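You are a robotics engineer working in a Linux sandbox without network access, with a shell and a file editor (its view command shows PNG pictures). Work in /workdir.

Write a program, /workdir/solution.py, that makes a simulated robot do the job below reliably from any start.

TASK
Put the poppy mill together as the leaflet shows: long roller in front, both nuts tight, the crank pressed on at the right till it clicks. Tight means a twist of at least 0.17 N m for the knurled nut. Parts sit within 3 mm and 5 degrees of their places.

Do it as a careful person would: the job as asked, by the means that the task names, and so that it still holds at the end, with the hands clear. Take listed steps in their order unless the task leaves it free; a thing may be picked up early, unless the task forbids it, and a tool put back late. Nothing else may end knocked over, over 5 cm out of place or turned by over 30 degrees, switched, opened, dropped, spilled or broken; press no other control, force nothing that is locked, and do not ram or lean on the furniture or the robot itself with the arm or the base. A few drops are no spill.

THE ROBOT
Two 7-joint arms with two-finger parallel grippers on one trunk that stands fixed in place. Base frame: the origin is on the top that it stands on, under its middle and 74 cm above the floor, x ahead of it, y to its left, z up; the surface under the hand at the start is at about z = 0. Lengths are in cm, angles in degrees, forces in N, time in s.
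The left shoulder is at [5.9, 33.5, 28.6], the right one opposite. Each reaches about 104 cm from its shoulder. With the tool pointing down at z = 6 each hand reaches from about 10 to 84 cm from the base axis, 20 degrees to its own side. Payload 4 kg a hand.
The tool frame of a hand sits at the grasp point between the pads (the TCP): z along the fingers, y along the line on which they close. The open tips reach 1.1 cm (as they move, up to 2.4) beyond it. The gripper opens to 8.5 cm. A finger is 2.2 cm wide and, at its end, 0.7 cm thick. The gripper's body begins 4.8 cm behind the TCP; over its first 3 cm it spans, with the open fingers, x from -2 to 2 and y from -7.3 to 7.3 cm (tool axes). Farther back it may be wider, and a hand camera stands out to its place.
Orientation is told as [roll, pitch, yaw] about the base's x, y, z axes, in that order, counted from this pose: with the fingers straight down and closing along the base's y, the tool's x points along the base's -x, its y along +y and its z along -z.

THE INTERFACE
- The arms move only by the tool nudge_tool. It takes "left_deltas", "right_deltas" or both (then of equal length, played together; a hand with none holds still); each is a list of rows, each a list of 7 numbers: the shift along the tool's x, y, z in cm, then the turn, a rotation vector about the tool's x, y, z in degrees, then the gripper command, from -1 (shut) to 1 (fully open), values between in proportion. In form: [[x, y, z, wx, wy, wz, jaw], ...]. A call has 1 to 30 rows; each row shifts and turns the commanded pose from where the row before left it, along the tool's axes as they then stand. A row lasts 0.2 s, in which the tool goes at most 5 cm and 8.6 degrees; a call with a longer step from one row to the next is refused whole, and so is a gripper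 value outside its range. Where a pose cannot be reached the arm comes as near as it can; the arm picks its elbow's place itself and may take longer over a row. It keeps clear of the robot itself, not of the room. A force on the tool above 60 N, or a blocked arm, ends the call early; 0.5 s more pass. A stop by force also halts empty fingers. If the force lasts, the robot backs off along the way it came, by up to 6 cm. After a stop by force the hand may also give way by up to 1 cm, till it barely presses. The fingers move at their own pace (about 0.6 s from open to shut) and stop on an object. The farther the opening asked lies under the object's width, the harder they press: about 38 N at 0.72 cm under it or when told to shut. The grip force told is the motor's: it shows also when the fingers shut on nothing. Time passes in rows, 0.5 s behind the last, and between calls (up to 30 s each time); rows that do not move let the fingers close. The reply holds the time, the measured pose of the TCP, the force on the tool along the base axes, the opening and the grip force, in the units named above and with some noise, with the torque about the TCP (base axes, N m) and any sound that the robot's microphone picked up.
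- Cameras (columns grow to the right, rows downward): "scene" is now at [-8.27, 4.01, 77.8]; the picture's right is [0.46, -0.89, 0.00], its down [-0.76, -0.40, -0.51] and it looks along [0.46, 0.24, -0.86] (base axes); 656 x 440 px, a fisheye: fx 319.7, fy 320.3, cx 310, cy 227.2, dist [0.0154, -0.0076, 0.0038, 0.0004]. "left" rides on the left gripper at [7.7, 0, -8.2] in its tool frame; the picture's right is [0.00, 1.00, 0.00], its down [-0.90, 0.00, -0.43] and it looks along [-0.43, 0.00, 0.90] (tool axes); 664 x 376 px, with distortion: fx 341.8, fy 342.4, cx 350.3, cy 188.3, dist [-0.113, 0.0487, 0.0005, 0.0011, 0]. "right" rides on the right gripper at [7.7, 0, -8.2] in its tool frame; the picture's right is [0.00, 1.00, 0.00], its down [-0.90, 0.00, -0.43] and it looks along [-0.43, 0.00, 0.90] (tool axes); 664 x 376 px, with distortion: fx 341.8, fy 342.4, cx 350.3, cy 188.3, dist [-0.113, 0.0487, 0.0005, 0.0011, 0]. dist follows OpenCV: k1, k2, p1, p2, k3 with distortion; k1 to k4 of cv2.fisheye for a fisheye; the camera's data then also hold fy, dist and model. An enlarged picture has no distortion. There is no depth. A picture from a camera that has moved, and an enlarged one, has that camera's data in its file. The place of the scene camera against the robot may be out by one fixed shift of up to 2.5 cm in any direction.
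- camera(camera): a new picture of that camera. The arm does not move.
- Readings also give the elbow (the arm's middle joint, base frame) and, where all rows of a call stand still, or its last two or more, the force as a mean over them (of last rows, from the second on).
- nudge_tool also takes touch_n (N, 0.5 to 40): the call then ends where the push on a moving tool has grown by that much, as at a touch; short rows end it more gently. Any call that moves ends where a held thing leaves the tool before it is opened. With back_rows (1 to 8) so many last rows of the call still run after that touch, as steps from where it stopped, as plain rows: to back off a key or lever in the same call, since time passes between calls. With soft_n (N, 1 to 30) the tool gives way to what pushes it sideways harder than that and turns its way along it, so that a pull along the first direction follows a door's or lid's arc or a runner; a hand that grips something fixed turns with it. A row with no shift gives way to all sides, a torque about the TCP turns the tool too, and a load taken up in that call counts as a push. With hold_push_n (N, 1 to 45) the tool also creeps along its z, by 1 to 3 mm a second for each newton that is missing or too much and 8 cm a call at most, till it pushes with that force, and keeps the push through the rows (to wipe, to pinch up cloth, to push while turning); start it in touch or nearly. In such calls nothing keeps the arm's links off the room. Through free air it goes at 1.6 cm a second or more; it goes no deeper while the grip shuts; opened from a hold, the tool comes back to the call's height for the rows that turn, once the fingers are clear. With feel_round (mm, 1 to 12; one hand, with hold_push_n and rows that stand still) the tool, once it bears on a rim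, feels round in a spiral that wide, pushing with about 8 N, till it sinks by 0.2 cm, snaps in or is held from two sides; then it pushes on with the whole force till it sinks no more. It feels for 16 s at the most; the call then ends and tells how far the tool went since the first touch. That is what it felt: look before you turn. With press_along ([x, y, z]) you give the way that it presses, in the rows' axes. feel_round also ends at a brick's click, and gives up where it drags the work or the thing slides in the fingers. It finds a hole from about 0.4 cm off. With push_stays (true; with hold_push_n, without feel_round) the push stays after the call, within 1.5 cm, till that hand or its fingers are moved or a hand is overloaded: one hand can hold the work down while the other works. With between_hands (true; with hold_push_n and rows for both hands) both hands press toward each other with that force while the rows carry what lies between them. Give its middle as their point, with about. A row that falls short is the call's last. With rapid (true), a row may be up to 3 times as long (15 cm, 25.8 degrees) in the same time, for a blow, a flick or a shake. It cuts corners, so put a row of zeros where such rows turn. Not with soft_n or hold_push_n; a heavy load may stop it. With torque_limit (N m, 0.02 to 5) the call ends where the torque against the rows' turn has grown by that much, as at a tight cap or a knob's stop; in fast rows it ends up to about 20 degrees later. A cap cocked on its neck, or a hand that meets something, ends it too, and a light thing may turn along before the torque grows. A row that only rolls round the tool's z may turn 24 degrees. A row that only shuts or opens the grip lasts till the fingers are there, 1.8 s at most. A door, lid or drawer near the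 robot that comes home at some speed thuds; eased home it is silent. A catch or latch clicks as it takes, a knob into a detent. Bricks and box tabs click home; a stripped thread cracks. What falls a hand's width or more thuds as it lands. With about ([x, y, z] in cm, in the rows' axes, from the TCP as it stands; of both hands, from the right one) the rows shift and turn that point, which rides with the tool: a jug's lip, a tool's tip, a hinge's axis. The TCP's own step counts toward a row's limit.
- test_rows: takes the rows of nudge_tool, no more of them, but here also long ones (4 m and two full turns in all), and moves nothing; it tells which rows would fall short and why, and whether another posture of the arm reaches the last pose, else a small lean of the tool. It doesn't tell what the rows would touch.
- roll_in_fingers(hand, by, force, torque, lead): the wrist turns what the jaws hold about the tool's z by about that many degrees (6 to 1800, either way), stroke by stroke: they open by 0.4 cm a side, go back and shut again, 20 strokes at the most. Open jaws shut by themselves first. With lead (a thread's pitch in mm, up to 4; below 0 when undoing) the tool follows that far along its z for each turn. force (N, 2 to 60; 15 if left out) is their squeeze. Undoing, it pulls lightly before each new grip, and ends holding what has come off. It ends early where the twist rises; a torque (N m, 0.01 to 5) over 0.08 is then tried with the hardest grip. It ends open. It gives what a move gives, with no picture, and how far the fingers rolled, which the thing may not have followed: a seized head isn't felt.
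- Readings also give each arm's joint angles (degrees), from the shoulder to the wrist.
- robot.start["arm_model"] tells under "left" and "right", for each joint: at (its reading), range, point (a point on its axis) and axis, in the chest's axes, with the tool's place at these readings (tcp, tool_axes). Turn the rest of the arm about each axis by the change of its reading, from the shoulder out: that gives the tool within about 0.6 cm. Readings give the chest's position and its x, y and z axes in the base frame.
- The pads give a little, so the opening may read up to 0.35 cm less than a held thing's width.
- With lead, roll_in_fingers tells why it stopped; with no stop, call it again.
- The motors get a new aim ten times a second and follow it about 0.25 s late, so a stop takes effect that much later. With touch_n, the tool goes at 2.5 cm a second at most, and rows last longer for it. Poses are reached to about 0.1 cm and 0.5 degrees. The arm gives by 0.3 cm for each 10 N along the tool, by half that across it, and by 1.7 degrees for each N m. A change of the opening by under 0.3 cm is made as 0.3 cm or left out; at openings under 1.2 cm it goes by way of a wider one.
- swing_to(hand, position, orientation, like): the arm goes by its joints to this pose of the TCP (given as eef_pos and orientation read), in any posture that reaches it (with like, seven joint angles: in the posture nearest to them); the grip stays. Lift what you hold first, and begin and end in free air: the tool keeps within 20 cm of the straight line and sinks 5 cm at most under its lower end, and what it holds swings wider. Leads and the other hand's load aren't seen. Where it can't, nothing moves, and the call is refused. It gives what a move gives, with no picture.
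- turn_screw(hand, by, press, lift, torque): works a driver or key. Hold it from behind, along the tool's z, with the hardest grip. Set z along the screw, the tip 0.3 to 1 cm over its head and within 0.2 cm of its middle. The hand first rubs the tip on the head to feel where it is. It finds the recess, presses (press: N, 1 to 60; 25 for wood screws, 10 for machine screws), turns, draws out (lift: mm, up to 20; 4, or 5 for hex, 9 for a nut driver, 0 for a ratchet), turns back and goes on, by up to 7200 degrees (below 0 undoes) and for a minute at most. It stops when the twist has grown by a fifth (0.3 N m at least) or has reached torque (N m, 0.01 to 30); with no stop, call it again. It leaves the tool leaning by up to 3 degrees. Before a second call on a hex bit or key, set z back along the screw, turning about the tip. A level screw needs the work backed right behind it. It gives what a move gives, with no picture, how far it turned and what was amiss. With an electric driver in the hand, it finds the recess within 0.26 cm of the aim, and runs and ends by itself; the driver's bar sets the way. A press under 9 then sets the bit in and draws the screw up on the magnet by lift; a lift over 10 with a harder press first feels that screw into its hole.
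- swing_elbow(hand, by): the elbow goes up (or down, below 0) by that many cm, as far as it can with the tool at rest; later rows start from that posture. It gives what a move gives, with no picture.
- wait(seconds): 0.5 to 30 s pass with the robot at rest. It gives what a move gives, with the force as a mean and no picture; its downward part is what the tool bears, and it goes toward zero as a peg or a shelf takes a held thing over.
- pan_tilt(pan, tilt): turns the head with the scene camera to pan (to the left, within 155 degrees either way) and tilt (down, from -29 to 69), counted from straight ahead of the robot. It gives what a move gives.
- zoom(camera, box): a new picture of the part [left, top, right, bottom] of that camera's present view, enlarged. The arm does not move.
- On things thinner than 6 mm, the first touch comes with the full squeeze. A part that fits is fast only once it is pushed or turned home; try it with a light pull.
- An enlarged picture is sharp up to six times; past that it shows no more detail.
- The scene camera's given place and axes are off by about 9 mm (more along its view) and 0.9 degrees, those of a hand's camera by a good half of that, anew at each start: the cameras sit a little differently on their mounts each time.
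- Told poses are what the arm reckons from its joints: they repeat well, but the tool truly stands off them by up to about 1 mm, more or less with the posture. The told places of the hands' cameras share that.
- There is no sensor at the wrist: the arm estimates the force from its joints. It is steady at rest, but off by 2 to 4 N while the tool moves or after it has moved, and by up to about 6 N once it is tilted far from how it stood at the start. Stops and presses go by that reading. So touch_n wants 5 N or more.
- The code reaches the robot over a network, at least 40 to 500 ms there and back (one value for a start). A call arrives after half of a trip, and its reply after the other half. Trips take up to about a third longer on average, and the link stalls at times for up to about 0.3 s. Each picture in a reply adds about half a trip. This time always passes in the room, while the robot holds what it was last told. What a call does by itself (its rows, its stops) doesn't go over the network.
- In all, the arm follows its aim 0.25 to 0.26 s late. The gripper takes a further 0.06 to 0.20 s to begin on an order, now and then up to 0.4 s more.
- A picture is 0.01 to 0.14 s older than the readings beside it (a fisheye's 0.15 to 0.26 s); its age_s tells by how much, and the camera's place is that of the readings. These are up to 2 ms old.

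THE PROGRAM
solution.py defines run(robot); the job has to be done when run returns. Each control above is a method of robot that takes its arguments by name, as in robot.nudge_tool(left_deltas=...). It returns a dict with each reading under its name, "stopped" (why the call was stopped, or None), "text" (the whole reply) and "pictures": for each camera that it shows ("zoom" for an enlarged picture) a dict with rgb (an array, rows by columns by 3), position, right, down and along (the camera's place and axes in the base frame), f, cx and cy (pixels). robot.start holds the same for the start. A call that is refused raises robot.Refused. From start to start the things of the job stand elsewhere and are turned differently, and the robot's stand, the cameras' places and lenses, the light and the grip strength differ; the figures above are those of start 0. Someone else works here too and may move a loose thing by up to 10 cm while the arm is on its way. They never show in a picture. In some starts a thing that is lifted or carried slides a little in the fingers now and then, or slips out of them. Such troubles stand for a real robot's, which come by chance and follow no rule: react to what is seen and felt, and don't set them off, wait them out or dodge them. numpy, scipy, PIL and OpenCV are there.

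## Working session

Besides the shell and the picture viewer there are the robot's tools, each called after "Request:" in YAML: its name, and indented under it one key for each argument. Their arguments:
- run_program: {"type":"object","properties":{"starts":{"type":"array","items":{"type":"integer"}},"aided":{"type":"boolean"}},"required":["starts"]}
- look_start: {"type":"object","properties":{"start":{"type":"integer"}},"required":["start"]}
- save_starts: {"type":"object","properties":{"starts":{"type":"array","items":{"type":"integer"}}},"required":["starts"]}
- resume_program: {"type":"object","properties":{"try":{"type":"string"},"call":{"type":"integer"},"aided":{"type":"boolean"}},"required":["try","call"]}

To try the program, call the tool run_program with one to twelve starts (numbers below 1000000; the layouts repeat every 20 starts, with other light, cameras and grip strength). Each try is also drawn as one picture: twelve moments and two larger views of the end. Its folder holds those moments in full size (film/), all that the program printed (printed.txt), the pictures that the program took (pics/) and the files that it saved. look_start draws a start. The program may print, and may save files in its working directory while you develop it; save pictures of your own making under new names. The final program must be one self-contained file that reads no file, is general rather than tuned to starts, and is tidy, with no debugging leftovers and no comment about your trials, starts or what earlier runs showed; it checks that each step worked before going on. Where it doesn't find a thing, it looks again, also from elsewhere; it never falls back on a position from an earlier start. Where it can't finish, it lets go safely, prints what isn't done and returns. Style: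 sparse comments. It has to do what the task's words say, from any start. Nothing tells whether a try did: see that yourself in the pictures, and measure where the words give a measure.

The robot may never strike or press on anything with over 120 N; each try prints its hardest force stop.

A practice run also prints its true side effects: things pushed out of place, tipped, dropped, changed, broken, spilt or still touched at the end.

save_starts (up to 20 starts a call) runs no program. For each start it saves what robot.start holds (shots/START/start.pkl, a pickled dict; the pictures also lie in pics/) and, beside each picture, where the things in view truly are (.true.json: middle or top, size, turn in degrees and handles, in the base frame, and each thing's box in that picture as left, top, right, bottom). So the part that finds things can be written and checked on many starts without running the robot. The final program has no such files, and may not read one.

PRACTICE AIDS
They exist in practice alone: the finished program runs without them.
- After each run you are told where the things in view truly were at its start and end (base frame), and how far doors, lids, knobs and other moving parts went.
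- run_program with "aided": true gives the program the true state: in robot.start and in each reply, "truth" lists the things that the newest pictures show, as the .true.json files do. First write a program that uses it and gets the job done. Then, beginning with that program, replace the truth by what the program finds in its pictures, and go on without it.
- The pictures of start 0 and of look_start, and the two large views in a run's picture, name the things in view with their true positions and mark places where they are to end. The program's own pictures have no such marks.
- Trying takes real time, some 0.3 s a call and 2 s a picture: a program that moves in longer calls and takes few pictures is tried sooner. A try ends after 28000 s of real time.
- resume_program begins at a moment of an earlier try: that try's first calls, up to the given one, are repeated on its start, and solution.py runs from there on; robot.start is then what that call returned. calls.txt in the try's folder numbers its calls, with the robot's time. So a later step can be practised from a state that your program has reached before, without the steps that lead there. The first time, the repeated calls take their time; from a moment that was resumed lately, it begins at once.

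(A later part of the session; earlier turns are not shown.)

```bash
cd /workdir; ls; wc -l src/*.py dev/*.py; cat src/a_geom.py src/b_parts.py
```

```text
dev
pics
runs
shots
solution.py
src
start0
   172 src/a_geom.py
   163 src/b_parts.py
   275 src/c_vision.py
   244 src/d_arm.py
   265 src/e_bench.py
   170 src/f_handle.py
    67 src/g_job.py
    21 dev/col0.py
   160 dev/dims.py
    15 dev/e1.py
    23 dev/e2.py
    28 dev/e3.py
    31 dev/e4.py
    18 dev/e5.py
    47 dev/e6.py
    10 dev/e7.py
    28 dev/env.py
    21 dev/g1.py
    45 dev/g2.py
    13 dev/g3.py
    35 dev/g4.py
    25 dev/g5.py
    58 dev/hooks.py
    50 dev/lib0.py
    50 dev/main.py
    12 dev/mont.py
    12 dev/sh.py
    23 dev/t1.py
  2081 total
"""Puts the poppy mill together. Lengths are in cm, angles in degrees, poses are 4 x 4 matrices."""
import collections
import functools
import itertools

import cv2
import numpy as np
from scipy.spatial import ConvexHull, cKDTree
from scipy.spatial.transform import Rotation


# ---------------------------------------------------------------- poses

def pose(shift=(0, 0, 0), turn=(0, 0, 0)):
    T = np.eye(4)
    T[:3, :3] = cv2.Rodrigues(np.radians(np.asarray(turn, float)))[0]
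    T[:3, 3] = shift
    return T


def at(x=0.0, y=0.0, z=0.0):
    return pose((x, y, z))


def rot_x(angle):
    return pose(turn=(angle, 0, 0))


def rot_y(angle):
    return pose(turn=(0, angle, 0))


def rot_z(angle):
    return pose(turn=(0, 0, angle))


def inv(T):
    out = np.eye(4)
    out[:3, :3] = T[:3, :3].T
    out[:3, 3] = -T[:3, :3].T @ T[:3, 3]
    return out


def apply(T, points):
    return np.asarray(points, float) @ T[:3, :3].T + T[:3, 3]


def shifted(T, by):
    out = T.copy()
    out[:3, 3] += by
    return out


def turn_of(T):
    return Rotation.from_matrix(T[:3, :3]).as_rotvec(degrees=True)


def apart(A, B):
    return np.linalg.norm(A[:3, 3] - B[:3, 3]), np.linalg.norm(turn_of(inv(A) @ B))


def unit(v):
    return v / np.maximum(np.linalg.norm(v, axis=-1, keepdims=True), 1e-9)


# ---------------------------------------------------------------- meshes

def rect(x0, x1, y0, y1, z):
    return [(x0, y0, z), (x1, y0, z), (x1, y1, z), (x0, y1, z)]


def loft(rings, colour, place=np.eye(4)):
    return apply(place, np.array(rings, float)), colour


def box(xs, ys, zs, colour):
    return loft([rect(*sorted(xs), *sorted(ys), z) for z in sorted(zs)], colour)


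def trunk(profile, colour):
    return loft([rect(-x, x, -y, y, z) for x, y, z in profile], colour)


def lathe(profile, colour, place=np.eye(4), n=24):
    a = np.arange(n) * 2 * np.pi / n
    grow = 2 / (1 + np.cos(np.pi / n))
    return loft([np.c_[grow * r * np.cos(a), grow * r * np.sin(a), np.full(n, z)] for r, z in profile], colour, place)


def prism(outline, ys, colour):
    """An outline in x and z, counterclockwise, drawn out along y."""
    return loft([[(x, y, z) for x, z in outline] for y in sorted(ys, reverse=True)], colour)


class Shape:
    def __init__(self, solids):
        verts, faces, colours, base = [], [], [], 0
        for rings, colour in solids:
            k, n = rings.shape[:2]
            ids = base + np.arange(k * n).reshape(k, n)
            new = [ids[0, ::-1], ids[-1]]
            new += [np.array([ids[i, j], ids[i, (j + 1) % n], ids[i + 1, (j + 1) % n], ids[i + 1, j]])
                    for i in range(k - 1) for j in range(n)]
            verts.append(rings.reshape(-1, 3))
            faces += new
            colours += [colour] * len(new)
            base += k * n
        self.verts = V = np.vstack(verts)
        self.colours = np.array(colours)
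        self.tris = np.array([(f[0], f[i], f[i + 1]) for f in faces for i in range(1, len(f) - 1)])
        self.owner = np.repeat(np.arange(len(faces)), [len(f) - 2 for f in faces])
        span = np.cross(V[self.tris[:, 1]] - V[self.tris[:, 0]], V[self.tris[:, 2]] - V[self.tris[:, 0]])
        total = np.zeros((len(faces), 3))
        np.add.at(total, self.owner, span)
        self.normals = unit(total)
        self.offsets = np.sum(self.normals * V[[f[0] for f in faces]], 1)
        self.areas = np.sum(span * self.normals[self.owner], 1) / 2
        sides = {(f[i - 1], f[i]): k for k, f in enumerate(faces) for i in range(len(f))}
        self.edges = np.array([(a, b, k, sides[b, a]) for (a, b), k in sides.items() if a < b])
        self.sharp = np.sum(self.normals[self.edges[:, 2]] * self.normals[self.edges[:, 3]], 1) < 0.8
        self.middle = (V.min(0) + V.max(0)) / 2
        self.radius = np.linalg.norm(V - self.middle, axis=1).max()
        self.skins = {}

    def outline(self, eye, step):
        """Evenly spread spots on the edges that face the eye: vertex, vertex, share."""
        front = self.normals @ eye > self.offsets
        a, b, left, right = self.edges.T
        seen = (front[left] != front[right]) | (self.sharp & front[left])
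        a, b = a[seen], b[seen]
        length = np.linalg.norm(self.verts[b] - self.verts[a], axis=1)
        ends = np.cumsum(length)
        spots = np.arange(step / 2, ends[-1], step)
        k = np.searchsorted(ends, spots)
        return a[k], b[k], 1 - (ends[k] - spots) / length[k]

    def hides(self, eye, points, slack=0.06):
        out = np.zeros(len(points), bool)
        rays = points - eye
        reach = np.linalg.norm(rays, axis=1)
        near = np.linalg.norm(np.cross(rays, self.middle - eye), axis=1) < self.radius * reach
        front = (self.normals @ eye > self.offsets)[self.owner]
        if not near.any() or not front.any():
            return out
        rays = (rays[near] * (1 - slack / reach[near])[:, None]).astype(np.float32)
        a, b, c = (self.verts[self.tris[front, i]] - eye for i in range(3))
        sign = np.sign(self.areas[front])
        face = self.owner[front]
        hit = rays @ self.normals[face].T.astype(np.float32) < self.offsets[face] - self.normals[face] @ eye
        for p, q in ((a, b), (b, c), (c, a)):
            hit &= rays @ (np.cross(p, q) * sign[:, None]).T.astype(np.float32) < 0
        out[near] = hit @ sign > 0.5
        return out

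    def skin(self, step):
        """Points spread over the surface, and the face of each."""
        if step not in self.skins:
            ends = np.cumsum(np.abs(self.areas))
            k = np.searchsorted(ends, np.arange(step ** 2 / 2, ends[-1], step ** 2))
            k = k[self.areas[k] > 0]
            w = np.arange(len(k))[:, None] * [0.7548777, 0.5698403] % 1
            w = np.where(w.sum(1, keepdims=True) > 1, 1 - w, w)
            a, b, c = (self.verts[self.tris[k, i]] for i in range(3))
            self.skins[step] = a + (b - a) * w[:, :1] + (c - a) * w[:, 1:], self.owner[k]
        return self.skins[step]

    def cloud(self):
        step = max(0.5, self.radius / 20)
        ends = self.verts[self.edges[self.sharp, :2]]
        rims = [np.linspace(a, b, int(np.linalg.norm(b - a) / (0.6 * step)) + 1, endpoint=False) for a, b in ends]
        return np.vstack([self.skin(step)[0], self.verts] + rims)


# ---------------------------------------------------------------- the mill and its parts
# The body's frame lies on the table under its middle: x to its back, y to its left.

FLOOR, WALL_TOP, SLOT_X, AXLE_Z, STUD_Y, STUD_TOP, LEDGE_Z = 1.15, 12.17, 1.86, 9.57, 5.7, 14.05, 11.53
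KEEPER_LEG, KEEPER_TOP, HOPPER_TOP, COVER_LIP, AXLE_END, CRANK_SEAT = 2.04, 3.2, 8.45, 0.79, 9.0, 7.4
ALONG_Y = rot_x(-90)
Z = np.array([0.0, 0.0, 1.0])


def slotted_wall(half, foot, top, slot_x, slot_z, ys):
    outline = [(-half, foot), (half, foot), (half, top)]
    for x in (slot_x, -slot_x):
        outline += [(x + 0.65, top), (x + 0.45, top - 0.2), (x + 0.45, slot_z),
                    (x - 0.45, slot_z), (x - 0.45, top - 0.2), (x - 0.65, top)]
    return prism(outline + [(-half, top)], ys, "wood")


def body_solids():
    solids = [box((-6.8, 6.8), (-7, 7), (0, FLOOR), "wood"), box((5.6, 6.8), (-4, 4), (FLOOR, 6.5), "wood")]
    for y in (1, -1):
        solids += [slotted_wall(6.8, FLOOR, WALL_TOP, SLOT_X, AXLE_Z - 0.4, (4 * y, 7 * y)),
                   lathe([(0.3, WALL_TOP), (0.3, STUD_TOP - 0.1), (0.2, STUD_TOP)], "steel", at(y=STUD_Y * y), 12),
                   box((-1.15, 1.15), (7 * y, 9.16 * y), (0, 0.27), "steel")]
        for x in (1, -1):
            solids += [box((4.46 * x, 6.8 * x), (2.84 * y, 4 * y), (10.38, LEDGE_Z), "steel"),
                       box((6.16 * x, 6.8 * x), (2.84 * y, 4 * y), (LEDGE_Z, 12.42), "steel")]
    return solids


def roller_solids(end):
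    return [lathe([(1.65, -3.9), (1.8, -3.75), (1.8, 3.75), (1.65, 3.9)], "stone", ALONG_Y),
            lathe([(0.4, 3.9), (0.4, 6.1), (0.3, 6.2)], "steel", ALONG_Y, 12),
            lathe([(0.3, -end), (0.4, 0.1 - end), (0.4, -3.9)], "steel", ALONG_Y, 12)]


def keeper_solids():
    legs = [prism([(x - 0.27, 0), (x + 0.27, 0), (x + 0.39, 0.16), (x + 0.39, KEEPER_LEG), (x - 0.39, KEEPER_LEG),
                   (x - 0.39, 0.16)], (-1.19, 1.19), "black") for x in (SLOT_X, -SLOT_X)]
    return legs + [box((-3.38, 3.38), (-1.19, 1.19), (KEEPER_LEG, KEEPER_TOP), "black"),
                   lathe([(0.35, KEEPER_LEG - 0.001), (0.35, KEEPER_TOP + 0.001)], "black", n=16)]


def tip_reach(opening):
    return np.sqrt(5.715 ** 2 - (opening / 2 - 0.59) ** 2) - 3.19


def pinches(spot, across, width, depths, cost=0.0):
    """Grips that close along one line, from all round it: tool pose in the part's frame, width, cost."""
    across = np.array(across, float)
    first = np.cross(across, [1, 0, 0] if abs(across[2]) > 0.9 else [0, 0, 1])
    out = []
    for sign, angle, (rank, depth) in itertools.product((1, -1), range(0, 360, 15), enumerate(depths)):
        z = apply(pose(turn=across * angle), unit(first))
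        G = np.eye(4)
        G[:3, :3] = np.c_[np.cross(sign * across, z), sign * across, z]
        G[:3, 3] = spot + z * (depth - tip_reach(width))
        out.append((G, width, cost + 0.6 * rank))
    return out


def round_pinches(spot, width, depths, step, cost=0.0):
    return [grip for a in np.radians(np.arange(0, 180, step))
            for grip in pinches(spot, (np.cos(a), np.sin(a), 0), width, depths, cost)]


class Kind:
    """turns: how many turns about z look alike. lies: the ways it can lie on the table, the usual ones first."""

    def __init__(self, solids, colour, turns=1, lies=(np.eye(4),), usual=1, grips=(), perch=None):
        self.shape, self.colour, self.turns, self.usual, self.grips = Shape(solids), colour, turns, usual, list(grips)
        self.lies = [shifted(T, -apply(T, self.shape.middle) * [1, 1, 0] - Z * apply(T, self.shape.verts)[:, 2].min())
                     for T in lies]
        self.alike = [rot_z(360 * k / turns) for k in range(turns)]
        if perch:
            self.lies.insert(0, at(z=perch))
            self.alike = [rot_y(angle) @ T for angle in range(0, 360, 15) for T in self.alike]


UP, OVER, SIDE, END = np.eye(4), rot_x(180), rot_x(90), rot_y(90)
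ROLLER_GRIPS = pinches((0, 0, 0), (1, 0, 0), 3.6, (0.9, 0.6))
KINDS = {
    "body": Kind(body_solids(), "wood"),
    "leaflet": Kind([prism([(-9.65, 0), (-9.3, 0), (4.2, 26.35), (3.85, 26.5)], (-21, 21), "paper"),
                     box((-9.2, 9.65), (-21, 21), (0, 0.3), "paper")], "paper"),
    "rest": Kind([box((-6.2, 6.2), (-5.6, 5.6), (0, 0.45), "wood")]
                 + [slotted_wall(6.2, 0.45, 3.15, 3.6, 2.38, (4.2 * y, 5.6 * y)) for y in (1, -1)], "wood", 2),
    "scuttle": Kind(
        [trunk([(5.94, 3.78, 0), (5.94, 3.78, 4.9), (5.52, 3.41, 4.9), (5.52, 3.41, 0.42)], "walnut"),
         lathe([(0.56, 0), (0.56, 0.76), (0.95, 1.14), (0.95, 2.08), (0.77, 2.21)], "brass",
               at(-5.94, 0, 2.77) @ rot_y(-90), 16)],
        "walnut", 1, (UP, SIDE, rot_x(-90), OVER, END),
        grips=pinches((-5.77, 0, 4.4), (1, 0, 0), 0.45, (0.45,)) + pinches((0, 0, 3.2), (0, 1, 0), 7.7, (0.9,), 0.5)
        + pinches((5.77, 0, 3.7), (1, 0, 0), 0.45, (0.8,), 1)
        + [g for y in (1, -1) for g in pinches((-0.5, 3.62 * y, 3.7), (0, 1, 0), 0.45, (0.8,), 1)]),
    "long roller": Kind(roller_solids(AXLE_END), "stone", 1, grips=ROLLER_GRIPS, perch=2.78),
    "short roller": Kind(roller_solids(6.2), "stone", 2, grips=ROLLER_GRIPS, perch=2.78),
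    "keeper": Kind(keeper_solids(), "black", 2, (UP, SIDE, OVER, rot_y(60.5), END),
                   grips=pinches((0, 0, 2.7), (0, 1, 0), 2.4, (0.5, 0.3))
                   + pinches((0, 0, 2.7), (1, 0, 0), 6.8, (0.5, 0.3), 1.5)),
    "nut": Kind([lathe([(0.32, 0.6), (0.32, 0), (0.8, 0), (0.8, 0.4), (1.24, 0.4), (1.24, 1.55), (0.32, 1.55), (0.32, 0.9)],
                       "brass")],
                "brass", 24, (UP, OVER, SIDE), grips=round_pinches((0, 0, 1), 2.45, (0.7, 0.45), 15)),
    "crank": Kind(
        [lathe([(0.42, 1.5), (0.42, 0), (1.08, 0), (1.08, 2.05), (0.93, 2.19)], "red"),
         box((0.89, 7.56), (-0.76, 0.76), (0.02, 0.54), "red"),
         lathe([(0.58, 0.54), (0.99, 1.51), (0.99, 5.53), (0.68, 5.79)], "wood", at(6.69))],
        "red", 1, (UP, rot_x(89), rot_x(-89)), 3,
        grips=pinches((0, 0, 1.8), (1, 0, 0), 2.2, (0.85, 0.6)) + pinches((0, 0, 1.3), (1, 0, 0), 2.2, (0.6,))
        + pinches((0, 0, 1.3), (0, 1, 0), 2.2, (0.9, 0.6)) + pinches((0, 0, 1.8), (0, 1, 0), 2.2, (0.85,), 0.3)),
    "hopper": Kind(
        [trunk([(5.94, 3.88, 0), (5.94, 3.88, 0.38)], "steel"),
         trunk([(1.56, 3.88, 0.38), (5.59, 3.88, 7.28), (5.59, 3.88, HOPPER_TOP), (5.29, 3.58, HOPPER_TOP),
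                (5.29, 3.58, 7.25), (1.27, 3.56, 0.4)], "steel")],
        "steel", 2, (UP, SIDE, OVER, rot_y(87.6)),
        grips=pinches((0, 0, 7.2), (0, 1, 0), 7.8, (1.1,))
        + [g for y in (1, -1) for g in pinches((0, 3.73 * y, 7.2), (0, 1, 0), 0.3, (0.9,), 1)]),
    "cover": Kind(
        [trunk([(5.15, 3.45, 0), (5.15, 3.45, COVER_LIP)], "wood"), trunk([(5.8, 4.1, COVER_LIP), (5.8, 4.1, 1.23)], "wood"),
         lathe([(0.81, 1.23), (1.09, 1.94), (1.09, 3.15), (0.8, 3.47)], "wood")],
        "wood", 2, (UP, rot_x(146), rot_y(156)), grips=round_pinches((0, 0, 2.55), 2.2, (1.0, 0.7), 15)),
}
PARTS = {name: KINDS[name.rstrip(" 12")] for name in (
    "body", "leaflet", "scuttle", "crank", "long roller", "short roller", "rest", "cover", "nut 1", "nut 2",
    "keeper 1", "keeper 2", "hopper")}


# ---------------------------------------------------------------- the robot's shape

UPPER_ARM, FOREARM, WRIST = 42.08, 31.43, 30.95
POST = [lathe([(4.7, 0), (4.7, 4.6)], "black"), box((-3.5, 3.5), (-3.5, 3.5), (4.6, 9), "black"),
        box((-9, 7.6), (-2.9, 2.9), (9, 10.9), "black"),
        loft([rect(-2.8, 1.2, -2, 2, 10.9), rect(-12, -8, -2, 2, 45)], "black")]
COLUMN = [(4.7, 0), (4.7, 20), (6.5, 24), (6.5, 35)]
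UPPER_ARM_SHAPE = Shape([lathe([(7, 0), (6.5, UPPER_ARM + 5)], "paper", n=12)])
FOREARM_SHAPE = Shape([lathe([(6, 0), (5, FOREARM + 4)], "paper", n=12)])


def pad_shapes(opening):
    """The pads, and a sleeve over the part of them that the knuckles may hide."""
    tip, y = tip_reach(opening), opening / 2
    outline = [(-1.1, tip - 3.74), (1.1, tip - 3.74), (1.1, tip - 0.44), (0.97, tip - 0.13), (0.66, tip),
               (-0.66, tip), (-0.97, tip - 0.13), (-1.1, tip - 0.44)]
    pads = [prism(outline, (s * (y + a), s * (y + b)), "black") for s in (1, -1) for a, b in ((0, 0.153), (0.153, 0.667))]
    sleeves = [box((-1.3, 1.05), (s * (y - 0.1), s * (y + 0.8)), (tip - 4, tip - 2.5), "black") for s in (1, -1)]
    return Shape(pads), Shape(sleeves)


def hand_boxes(opening):
    """Rows of x, y and z limits in the tool's frame, for the half with y above 0; the finger comes first."""
    tip, y = tip_reach(opening), opening / 2
    return np.array([
        (-0.8, 0.8, y, y + 0.7, tip - 0.3, tip), (-1.1, 1.1, y, y + 0.7, tip - 3.75, tip - 0.25),
        (-0.75, 0.75, y + 0.7, y + 1.35, tip - 3.4, tip - 0.6), (-1.4, 1.4, y + 0.2, y + 1.5, tip - 5.2, tip - 3.3),
        (-1.4, 1.4, y + 1.5, y + 3.2, tip - 5.4, tip - 3.8), (-2, 2, 0.3, max(y + 3.2, 5.3), -6, tip - 5.2),
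        (-2, 2, 0, 7.3, -8.5, -4.8), (-3.8, 3.8, 0, 3.8, -22, -8.5), (-6.1, -3.7, 0, 1.9, -11.6, -7.4),
        (3.7, 9.8, 0, 1.5, -12.5, -7.6), (3.7, 8.2, 0, 4.7, -16.6, -13.4), (-4.5, 4.5, 0, 4.5, -34, -22)])


@functools.lru_cache(64)
def hand_shape(opening, boxes=None):
    return Shape([box(b[0:2], s * b[2:4], b[4:6], "black") for b in hand_boxes(opening)[:boxes] for s in (1, -1)])
```

```bash
cd /workdir; cat src/c_vision.py
```

```text
# ---------------------------------------------------------------- pictures

# Brightness, redness and blueness against the table's, as logarithms: least and most.
COLOURS = {
    "table": ((-0.9, 0.6), (-0.12, 0.14), (-0.08, 0.07)),
    "wood": ((-0.9, 0.7), (0.42, 0.78), (-0.5, -0.17)),
    "walnut": ((-1.7, 0.1), (0.37, 0.85), (-0.43, -0.03)),
    "brass": ((-1.2, 0.6), (0.15, 0.8), (-1.3, -0.45)),
    "black": ((-1.8, -0.1), (0.12, 0.45), (-0.1, 0.1)),
    "red": ((-1.3, 0.3), (0.9, 1.7), (-0.18, 0.05)),
    "stone": ((-0.7, 0.7), (0.27, 0.54), (-0.2, 0.03)),
    "paper": ((-0.3, 1.0), (0.23, 0.5), (-0.2, 0.03)),
    "steel": ((-1.5, 0.9), (0.0, 0.55), (-0.24, 0.05)),
}
ON_TABLE = (1, 1, 0.05, 0.01, 0.01, 8)


class Guess:
    """A pose, and by how much it may be off along and about its parent's axes."""

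    def __init__(self, T, spread):
        self.T, self.prior, self.spread = T.copy(), T.copy(), np.array(spread, float)

    def offset(self):
        return np.r_[self.T[:3, 3] - self.prior[:3, 3], turn_of(self.T @ inv(self.prior))]

    def move(self, step):
        self.T = pose(self.T[:3, 3] + step[:3], step[3:]) @ at(*-self.T[:3, 3]) @ self.T


class Camera:
    def __init__(self, name, spread):
        self.name, self.fix, self.table = name, Guess(np.eye(4), spread), None


def told_pose(picture):
    T = at(*picture["position"])
    T[:3, :3] = Rotation.from_matrix(np.array([picture[k] for k in ("right", "down", "along")]).T).as_matrix()
    return T


def lookup(image, uv):
    uv = np.ascontiguousarray(uv, np.float32)
    return cv2.remap(image, uv, None, cv2.INTER_LINEAR, borderMode=cv2.BORDER_REPLICATE)


class View:
    def __init__(self, picture, camera, tool=None):
        self.rgb, self.camera, self.tool, self.told = picture["rgb"], camera, tool, told_pose(picture)
        self.f, self.centre = picture["f"], np.array([picture["cx"], picture["cy"]])
        self.log, self.maps = np.log(self.rgb.astype(np.float32) + 12), {}
        sparse = self.log[::5, ::5].reshape(-1, 3)
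        green = (sparse[:, 1] > sparse[:, 0] + 0.14) & (sparse[:, 2] > sparse[:, 0] + 0.05)
        if green.mean() > 0.2 or camera.table is None:
            camera.table = np.median(sparse[green] if green.any() else sparse, axis=0)
        self.table = camera.table

    @property
    def T(self):
        return self.told @ self.camera.fix.T

    def pixels(self, q):
        return q[..., :2] / np.maximum(q[..., 2:], 0.1) * self.f + self.centre

    def project(self, points):
        return self.pixels(apply(inv(self.T), points))

    def holds(self, uv):
        return np.all((uv > 4) & (uv < np.array(self.rgb.shape[1::-1]) - 5), axis=-1)

    def smooth(self, sigma):
        if ("smooth", sigma) not in self.maps:
            self.maps["smooth", sigma] = cv2.GaussianBlur(self.log, (0, 0), sigma)
        return self.maps["smooth", sigma]

    def chance(self, colour):
        if "tint" not in self.maps:
            r, g, b = cv2.split(self.smooth(1.2) - self.table)
            self.maps["tint"] = (r + g + b) / 3, r - g, b - g
        if colour not in self.maps:
            off = sum((np.maximum(np.maximum(low - t, t - high), 0) / soft) ** 2
                      for t, (low, high), soft in zip(self.maps["tint"], COLOURS[colour], (0.2, 0.05, 0.04)))
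            self.maps[colour] = np.exp(-off / 2)
        return self.maps[colour]

    def grain(self, sigma):
        """Cosine and sine of twice the edges' normal, spread out by sigma pixels."""
        if "grain" not in self.maps:
            x, y = (cv2.Sobel(self.smooth(1.2), cv2.CV_32F, *d, scale=1 / 8) for d in ((1, 0), (0, 1)))
            xx, yy, xy = (x * x).sum(2), (y * y).sum(2), (x * y).sum(2)
            self.maps["grain"] = np.dstack([xx - yy, 2 * xy]) / (xx + yy + 0.03 ** 2)[..., None]
        spread = cv2.GaussianBlur(self.maps["grain"], (0, 0), sigma) * max(1, sigma / 1.5)
        return spread / np.maximum(np.hypot(spread[..., 0], spread[..., 1]), 1)[..., None]

    def sees(self, points, others):
        eye = self.T[:3, 3]
        seen = self.holds(self.project(points))
        for shape, T in others:
            if seen.any():
                seen[seen] = ~shape.hides(apply(inv(T), eye), apply(inv(T), points[seen]))
        return seen

    def edge_spots(self, shape, T, others, step):
        """Spots on the part's edges that are in sight and the edges' ways there, in its own frame."""
        a, b, share = shape.outline(apply(inv(T), self.T[:3, 3]), step)
        span = shape.verts[b] - shape.verts[a]
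        spots = shape.verts[a] + span * share[:, None]
        seen = self.sees(apply(T, spots), [(shape, T)] + others)
        return spots[seen], unit(span[seen])

    def skin_spots(self, shape, T, others, step):
        spots, faces = shape.skin(step)
        seen = self.sees(apply(T, spots), [(shape, T)] + others)
        rays = unit(apply(inv(T), self.T[:3, 3]) - spots[seen])
        weight = np.maximum(np.sum(rays * shape.normals[faces[seen]], 1), 1e-3)
        return spots[seen], shape.colours[faces[seen]], weight

    def normals(self, M, spots, ways):
        q = apply(M, spots)
        uv = self.pixels(q)
        along = unit(self.pixels(apply(M, spots + 0.01 * ways)) - uv)
        return q, uv, along[:, ::-1] * [1, -1]

    def edges_near(self, uv, normal, sigma):
        """How far along each normal the picture's edges lie, and how strong they are."""
        step = max(0.5, sigma / 4)
        offsets = np.arange(-np.ceil(3 * sigma / step) - 2, np.ceil(3 * sigma / step) + 3) * step
        blur = max(0.75, round(sigma / 2.5) / 2)
        lines = uv[:, None] + offsets[:, None] * normal[:, None]
        along = normal[:, None, ::-1] * [2, -2]
        profile = sum(lookup(self.smooth(blur), lines + k * along) for k in (-1, 0, 1)) / 3
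        slope = np.linalg.norm(profile[:, 2:] - profile[:, :-2], axis=2) / (2 * step) * max(1, blur)
        left, mid, right = slope[:, :-2], slope[:, 1:-1], slope[:, 2:]
        peak = (mid > left) & (mid >= right)
        where = offsets[2:-2] + step * peak * 0.5 * (left - right) / np.minimum(left - 2 * mid + right, -1e-9)
        return where, peak * mid


def adjust(terms, free, widths):
    """Moves the free guesses till the models' edges lie on the pictures'.
    A term is a view, a shape, its guess, whether the hand holds it, and what may hide it."""
    slot = {id(guess): np.arange(6 * k, 6 * k + 6) for k, guess in enumerate(free)}
    firm = np.concatenate([guess.spread ** -2.0 for guess in free])
    for width in widths:
        spots = [view.edge_spots(shape, (view.tool if held else np.eye(4)) @ guess.T, others, shape.radius / 25)
                 for view, shape, guess, held, others in terms]
        for _ in range(3):
            H, g = np.diag(firm), -firm * np.concatenate([guess.offset() for guess in free])
            for (view, _, guess, held, _), (P, ways) in zip(terms, spots):
                if len(P) < 8:
                    continue
                parent = inv(view.T) @ (view.tool if held else np.eye(4))
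                q, uv, normal = view.normals(parent @ guess.T, P, ways)
                sigma = max(1.2, width * view.f / np.median(q[:, 2]))
                where, slope = view.edges_near(uv, normal, sigma)
                pull = slope ** 2.5 / (slope ** 2 + 0.05 ** 2) * np.exp(-0.5 * (where / sigma) ** 2)
                total = pull.sum(1)
                miss = (pull * where).sum(1) / (total + 1e-9)
                weight = total / (total + 0.1) / (2 * sigma) ** 2
                G = np.c_[normal, -np.sum(normal * q[:, :2], 1) / q[:, 2]] * view.f / q[:, 2:]
                Gp = G @ parent[:3, :3]
                blocks = [(guess, np.c_[Gp, np.radians(np.cross(P @ guess.T[:3, :3].T, Gp))]),
                          (view.camera.fix, -np.c_[G, np.radians(np.cross(q, G))])]
                blocks = [(slot[id(owner)], J) for owner, J in blocks if id(owner) in slot]
                k, J = np.concatenate([b[0] for b in blocks]), np.hstack([b[1] for b in blocks])
                H[np.ix_(k, k)] += J.T @ (J * weight[:, None])
                g[k] += J.T @ (weight * miss)
            step = 1.4 * np.linalg.solve(H, g)
            for guess in free:
                guess.move(step[slot[id(guess)]])


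def match(view, shape, T, others):
    """How well the picture shows the shape there, from 0 to 1, and the share of it that is in sight."""
    P, ways = view.edge_spots(shape, T, others, shape.radius / 25)
    spots, colours, weight = view.skin_spots(shape, T, others, shape.radius / 12)
    if len(P) < 12 or len(spots) < 6:
        return 0.0, 0.0
    q, uv, normal = view.normals(inv(view.T) @ T, P, ways)
    sigma = max(1.2, 0.006 * shape.radius * view.f / np.median(q[:, 2]))
    where, slope = view.edges_near(uv, normal, sigma)
    edges = np.max(slope ** 2 / (slope ** 2 + 0.015 ** 2) * np.exp(-0.5 * (where / sigma) ** 2), axis=1).mean()
    uv = view.project(apply(T, spots))[None]
    tint = sum(np.sum((weight * lookup(view.chance(c), uv)[0])[colours == c]) for c in set(colours)) / weight.sum()
    whole = len(shape.outline(apply(inv(T), view.T[:3, 3]), shape.radius / 25)[0])
    bare = max(len(view.edge_spots(shape, T, [], shape.radius / 25)[0]), 0.4 * whole)
    return float(edges * tint), len(P) / bare


def cover_mask(view, others):
    mask = np.zeros(view.rgb.shape[:2], np.uint8)
    for shape, T in others:
        q = apply(inv(view.T) @ T, shape.verts)
        for tri in view.pixels(q)[shape.tris[(q[shape.tris, 2] > 1).all(1)]]:
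            cv2.fillConvexPoly(mask, np.round(tri).astype(np.int32), 1)
    return cv2.dilate(mask, np.ones((5, 5), np.uint8)) > 0


def search(view, kind, lies, area, others):
    """Likely poses of a part that lies on the table; area tells for points whether it may be there."""
    shape, C = kind.shape, view.T
    step = np.clip(shape.radius / 10, 0.35, 1.5)
    grid = np.stack(np.meshgrid(np.arange(-10, 100, step), np.arange(-75, 75, step), [0.0]), -1).reshape(-1, 3)
    grid = grid[area(grid)]
    middle = grid + [0, 0, apply(lies[0], shape.middle)[2]]
    uv = view.project(middle)
    inside = view.holds(uv)
    if not inside.any():
        return []
    grid, uv = grid[inside], uv[inside].astype(int)
    distance = np.median(apply(inv(C), middle[inside])[:, 2])
    scale, free = view.f / distance, ~cover_mask(view, others)
    tints = {c: view.chance(c) * free * (1 - (c == "steel") * view.chance("table")) for c in set(shape.colours)}
    side = int(shape.radius * scale) | 1
    grid = grid[cv2.blur(tints[kind.colour], (side, side))[uv[:, 1], uv[:, 0]] > 0.07]
    grain = view.grain(0.6 * step * scale) * free[..., None]
    tints = {c: np.where(free, t, np.float32(0.3)) for c, t in tints.items()}
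    tiles = np.floor(grid[:, :2] / (distance / 4)) @ [1, 1000]
    found = []
    for tile in np.unique(tiles):
        spots = grid[tiles == tile]
        centre = spots[np.argmin(np.linalg.norm(spots - spots.mean(0), axis=1))]
        moves = ((spots - centre) @ C[:3, :3])[:, None].astype(np.float32)
        for lie in lies:
            turns = kind.turns if abs(lie[2, 2]) > 0.99 else 1
            for yaw in np.arange(0, 360 / turns, 10 if turns < 10 else 360):
                T = at(*centre) @ rot_z(yaw) @ lie
                P, ways = view.edge_spots(shape, T, [], shape.radius / 6)
                S, colours, weight = view.skin_spots(shape, T, [], shape.radius / 6)
                if len(P) < 8 or len(S) < 4:
                    continue
                q, _, normal = view.normals(inv(C) @ T, P, ways)
                double = np.c_[normal[:, 0] ** 2 - normal[:, 1] ** 2, 2 * normal[:, 0] * normal[:, 1]]
                score = lookup(grain, view.pixels(q + moves)).reshape(len(spots), -1) @ double.ravel() / len(P)
                for c in set(colours):
                    mine = colours == c
                    q = apply(inv(C) @ T, S[mine])
                    score += 0.6 * lookup(tints[c], view.pixels(q + moves)) @ weight[mine] / weight.sum()
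                for _ in range(2):
                    k = np.argmax(score)
                    found.append((score[k], shifted(T, spots[k] - centre)))
                    score[np.linalg.norm(spots - spots[k], axis=1) < shape.radius] = -1
    best = []
    for score, T in sorted(found, key=lambda f: -f[0])[:200]:
        if len(best) < 7 and all(d > 3 * step or a > 25 for d, a in (apart(T, other) for other in best)):
            best.append(T)
    return best


def find(view, kind, lies, area, others, spread=ON_TABLE):
    """The best match of a part on the table: score, pose."""
    best = (0.0, None)
    step = np.clip(kind.shape.radius / 10, 0.35, 1.5)
    for T in search(view, kind, lies, area, others):
        guess = Guess(T, spread)
        adjust([(view, kind.shape, guess, False, others)], [guess], step * np.array([0.9, 0.45, 0.2]))
        score, share = match(view, kind.shape, guess.T, others)
        score *= min(1, share / 0.6)
        if score > best[0]:
            best = (score, guess.T)
    return best


def mosaic(raw, zooms, f=800.0, size=(1640, 1180), centre=(820, 640)):
    """One picture without distortion from the fisheye's and its enlarged parts."""
    lens = np.array([[raw["f"], 0, raw["cx"]], [0, raw["fy"], raw["cy"]], [0, 0, 1]])
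    flat = np.array([[f, 0, centre[0]], [0, f, centre[1]], [0, 0, 1]])
    rgb = cv2.fisheye.undistortImage(raw["rgb"], lens, np.array(raw["dist"]), Knew=flat, new_size=size)
    for zoom in zooms:
        k = f / zoom["f"]
        warp = np.array([[k, 0, centre[0] - k * zoom["cx"]], [0, k, centre[1] - k * zoom["cy"]]])
        cv2.warpAffine(zoom["rgb"], warp, size, rgb, cv2.INTER_LINEAR, cv2.BORDER_TRANSPARENT)
    return {**raw, "rgb": rgb, "f": f, "cx": centre[0], "cy": centre[1]}
```

```bash
cd /workdir; cat src/d_arm.py
```

```text
# ---------------------------------------------------------------- the arms

DOWN = rot_y(180)
SHUT = 0.0


class Trouble(Exception):
    """A step didn't go as it should."""


def dot(a, b):
    return np.sum(a * b, -1)


def angle_about(axis, a, b):
    return np.degrees(np.arctan2(dot(np.cross(a, b), axis), dot(a, b)))


def tilt_of(T):
    return np.degrees(np.arccos(np.clip(-T[..., 2, 2], -1, 1)))


def pointing(start, end):
    return pose(start, Rotation.align_vectors(end - start, Z)[0].as_rotvec(degrees=True))


def line(A, B, step=2.0, turn=6.0):
    """Poses on the straight way from A to B, without A."""
    distance, angle = apart(A, B)
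    n = int(max(distance / step, angle / turn)) + 1
    shift, spin = (B[:3, 3] - A[:3, 3]) / n, turn_of(inv(A) @ B) / n
    return [shifted(A @ pose(turn=spin * k), shift * k) for k in range(1, n + 1)]


class Arm:
    def __init__(self, robot, side):
        self.robot, self.side = robot, side
        joints = robot.start["arm_model"][side]["point"]
        self.shoulder = np.array([joints[0][0], joints[0][1], joints[1][2]]) + robot.start["chest position"]
        self.read(robot.start)
        self.asked, self.held, self.hold, self.parked = self.opening, None, None, False
        self.camera = Camera(side, [0.5] * 3 + [0.5] * 3)
        self.lens = robot.start["pictures"][side]
        self.mount = inv(self.T) @ told_pose(self.lens)

    def read(self, reply):
        value = {key: np.array(reply[f"{self.side}_{key}"], float)
                 for key in ("eef_pos", "orientation", "opening", "ft_force", "elbow")}
        self.T = at(*value["eef_pos"])
        self.T[:3, :3] = Rotation.from_euler("xyz", value["orientation"], degrees=True).as_matrix() @ DOWN[:3, :3]
        self.opening, self.force, self.elbow = float(value["opening"]), value["ft_force"], value["elbow"]
        return reply

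    def links(self, wrist, tool):
        """With the elbow up: its place, the wrist's axis, and how far the joints are from their limits."""
        span = wrist - self.shoulder
        reach, out = np.linalg.norm(span, axis=-1), unit(span)
        across = unit(np.cross(Z, out))
        foot = ((UPPER_ARM ** 2 - FOREARM ** 2 + reach ** 2) / (2 * reach))[..., None]
        elbow = self.shoulder + out * foot + np.cross(out, across) * np.sqrt(np.maximum(UPPER_ARM ** 2 - foot ** 2, 0))
        fore = unit(wrist - elbow)
        hinge = unit(np.cross(fore, tool))
        bend = np.degrees(np.arccos(np.clip(dot(fore, tool), -1, 1)))
        play = [3 * (reach - 25.5), 4 * (72.5 - reach), 3 * (np.hypot(span[..., 0], span[..., 1]) - 15),
                114 - bend, bend - 8, 150 - np.abs(angle_about(fore, across, hinge))]
        return elbow, hinge, np.min(play, axis=0)

    def posture(self, T):
        """Elbow, wrist, the hand's roll and the play left to the joints' limits, for one pose or many."""
        tool = T[..., :3, 2]
        wrist = T[..., :3, 3] - WRIST * tool
        elbow, hinge, play = self.links(wrist, tool)
        roll = angle_about(tool, hinge, T[..., :3, 1]) % 360
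        return elbow, wrist, roll, np.minimum(play, 160 - np.abs(roll - 180))

    def settings(self, T):
        """The wrist's bearing, distance and height from the shoulder, the tool's direction, the hand's roll."""
        _, wrist, roll, _ = self.posture(T)
        x, y, _ = wrist - self.shoulder
        return np.r_[np.arctan2(y, x), np.hypot(x, y), wrist[2], T[:3, 2], roll]

    def pose_for(self, settings):
        s = np.asarray(settings, float)
        wrist = np.stack([self.shoulder[0] + s[..., 1] * np.cos(s[..., 0]),
                          self.shoulder[1] + s[..., 1] * np.sin(s[..., 0]), s[..., 2]], -1)
        tool, roll = unit(s[..., 3:6]), np.radians(s[..., 6:])
        hinge = self.links(wrist, tool)[1]
        y = hinge * np.cos(roll) + np.cross(tool, hinge) * np.sin(roll)
        T = np.zeros(s.shape[:-1] + (4, 4))
        T[..., :3, :] = np.stack([np.cross(y, tool), y, tool, wrist + WRIST * tool], -1)
        T[..., 3, 3] = 1
        return T

    def sweep(self, A, B, step=3.5, turn=7.5):
        """Poses from A to B round the shoulder, so that the last joint keeps off its stop."""
        a, b = self.settings(A), self.settings(B)
        fine = self.pose_for(np.linspace(a, b, 100))
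        moved = np.linalg.norm(np.diff(fine[:, :3, 3], axis=0), axis=1)
        turned = np.degrees(np.arccos(np.clip((np.sum(fine[:-1, :3, :3] * fine[1:, :3, :3], (1, 2)) - 1) / 2, -1, 1)))
        effort = np.r_[0, np.cumsum(np.maximum(moved / step, turned / turn) + 1e-9)]
        marks = np.linspace(0, effort[-1], int(effort[-1]) + 2)[1:]
        return list(self.pose_for(a + np.interp(marks, effort, np.linspace(0, 1, 100))[:, None] * (b - a)))

    def solids(self):
        wrist = self.T[:3, 3] - WRIST * self.T[:3, 2]
        return [(UPPER_ARM_SHAPE, pointing(self.shoulder, self.elbow)), (FOREARM_SHAPE, pointing(self.elbow, wrist)),
                (hand_shape(round(self.opening, 1)), self.T)]

    def rows(self, path):
        jaw = float(np.clip(self.asked / 4.26 - 1, -1, 1))
        steps = [inv(A) @ B for A, B in zip([self.T] + path, path)]
        return [[*map(float, D[:3, 3]), *map(float, turn_of(D)), jaw] for D in steps]

    def can_follow(self, path):
        keep = np.unique(np.linspace(-1, len(path) - 1, 30).astype(int)[1:].clip(0))
        try:
            reply = self.robot.test_rows(**{f"{self.side}_deltas": self.rows([path[k] for k in keep])})
        except self.robot.Refused:
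            return False
        return not any("fall short" in key for key in reply)

    def nudge(self, path, **options):
        self.parked = False
        return self.read(self.robot.nudge_tool(**{f"{self.side}_deltas": self.rows(path)}, **options))

    def follow(self, path):
        for part in np.array_split(np.arange(len(path)), len(path) // 30 + 1):
            reply = self.nudge([path[k] for k in part])
            distance, angle = apart(self.T, path[part[-1]])
            if reply["stopped"] or distance > 1 or angle > 4:
                raise Trouble(f"the {self.side} arm was held up: {reply['stopped'] or 'out of reach'}")

    def go(self, T, step=2.0):
        self.follow(line(self.T, T, step))

    def feel(self, T, force=8.0, step=0.4):
        """Goes toward T till it touches something; tells how far short of T it stopped."""
        distance = apart(self.T, T)[0]
        way = unit(T[:3, 3] - self.T[:3, 3])
        self.nudge(line(self.T, T, max(step, distance / 29)), touch_n=force)
        return float(way @ (T[:3, 3] - self.T[:3, 3]))

    def set_jaws(self, opening):
        self.asked = opening
        self.nudge([self.T])

    def picture(self, points=None):
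        """An enlarged picture that takes in the points, or else all that the hand's camera sees."""
        lens = self.lens
        size = np.array(lens["rgb"].shape[1::-1])
        low, high = np.zeros(2), size
        if points is not None:
            q = apply(inv(self.T @ self.mount @ self.camera.fix.T), points)
            rays = np.c_[np.clip(q[:, :2] / np.maximum(q[:, 2:], 1), -1.2, 1.2), np.ones(len(q))]
            matrix = np.array([[lens["f"], 0, lens["cx"]], [0, lens["fy"], lens["cy"]], [0, 0, 1]])
            uv = cv2.projectPoints(rays, np.zeros(3), np.zeros(3), matrix, np.array(lens["dist"], float))[0][:, 0]
            uv = np.clip(uv, 0, size)
            half = size * np.clip(np.max(np.ptp(uv, axis=0) / size), 0.25, 1) / 2
            middle = np.clip((uv.min(0) + uv.max(0)) / 2, half, size - half)
            low, high = middle - half, middle + half
        shot = self.robot.zoom(camera=self.side, box=[int(round(v)) for v in (*low, *high)])["pictures"]["zoom"]
        self.T = told_pose(shot) @ inv(self.mount)
        return View(shot, self.camera, self.T)


# ---------------------------------------------------------------- keeping clear

FAR = 3.0


def box_gap(points, boxes):
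    q = np.c_[points[:, 0], np.abs(points[:, 1]), points[:, 2]]
    low, high = boxes[:, ::2], boxes[:, 1::2]
    q = q[np.all((q > low.min(0) - FAR) & (q < high.max(0) + FAR), axis=1)][:, None].astype(np.float32)
    if not len(q):
        return FAR
    out = np.maximum(np.maximum(low.astype(np.float32) - q, q - high.astype(np.float32)), 0)
    return min(FAR, float(np.sqrt(np.min(np.einsum("ijk,ijk->ij", out, out)))))


class Room:
    """Things, and planes such as the table and the wall, that an arm has to keep clear of."""

    def __init__(self, things, planes):
        self.points = np.vstack([apply(T, shape.cloud) for shape, T in things] + [[0, 0, -99]])
        self.tree, self.planes = cKDTree(self.points), np.array(planes, float).reshape(-1, 4)

    def plane_gap(self, points):
        return np.min(points @ self.planes[:, :3].T + self.planes[:, 3], initial=99)

    def gap(self, points, radius=0.0):
        points = np.reshape(points, (-1, 3))
        near = self.tree.query(points, distance_upper_bound=FAR + radius)[0].min()
        return min(FAR, near - radius, self.plane_gap(points) - radius)

    def hand_gap(self, T, opening):
        corners = apply(T, hand_shape(round(opening, 1)).verts)
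        return min(self.plane_gap(corners), box_gap(apply(inv(T), self.points), hand_boxes(opening)))

    def arm_gap(self, arm, T):
        elbow, wrist, _, _ = arm.posture(T)
        joints = np.vstack([np.linspace(elbow, wrist, 7), wrist + 6 * T[:3, 2]])
        return self.gap(joints, 6.0)

    def whole_gap(self, arm, T):
        gaps = [self.hand_gap(T, max(arm.opening, arm.asked)), self.arm_gap(arm, T)]
        if arm.held:
            gaps.append(self.gap(apply(T @ arm.hold, PARTS[arm.held].shape.cloud[::3])))
        return min(gaps)


def detours(arm, A, B):
    """Ways from A to B as lists of legs, the plain ones first."""
    yield [arm.sweep(A, B)]
    ends = []
    for back, height in itertools.product((0, 8), range(12, 50, 6)):
        a, b = (shifted(T, Z * max(0, height - T[2, 3])) for T in (A @ at(z=-back), B @ at(z=-back)))
        ends.append((a, b))
        yield [line(A, a, 3), arm.sweep(a, b), line(b, B, 3)]
    random = np.random.default_rng(1)
    for _ in range(80):
        a, b = (ends[random.integers(len(ends))][k] if random.random() < 0.7 else T for k, T in enumerate((A, B)))
        mean = (arm.settings(a) + arm.settings(b)) / 2
        via = arm.pose_for([mean[0] + random.normal(0, 0.4), random.uniform(32, 58), random.uniform(45, 72),
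                            *random.normal(-Z, 0.2), np.clip(mean[6] + random.normal(0, 40), 40, 320)])
        yield [line(A, a, 3), arm.sweep(a, via), arm.sweep(via, b), line(b, B, 3)]


def route(arm, goal, room):
    ends = [(T, 0.7 * room.whole_gap(arm, T), min(0, arm.posture(T)[3] - 1)) for T in (arm.T, goal)]
    for legs in detours(arm, arm.T, goal):
        legs = [leg for leg, A in zip(legs, [arm.T] + [leg[-1] for leg in legs]) if max(apart(A, leg[-1])) > 0.01]
        path = sum(legs, [])
        if not path:
            return []
        if arm.posture(np.array(path))[3].min() < min(play for _, _, play in ends):
            continue
        needs = [min([2.2] + [gap + 0.15 * np.linalg.norm(T[:3, 3] - E[:3, 3]) for E, gap, _ in ends]) for T in path]
        order = sorted(range(len(path)), key=lambda k: k * 0.618 % 1)
        if all(room.whole_gap(arm, path[k]) >= needs[k] for k in order) and arm.can_follow(path):
            return legs
    return None
```

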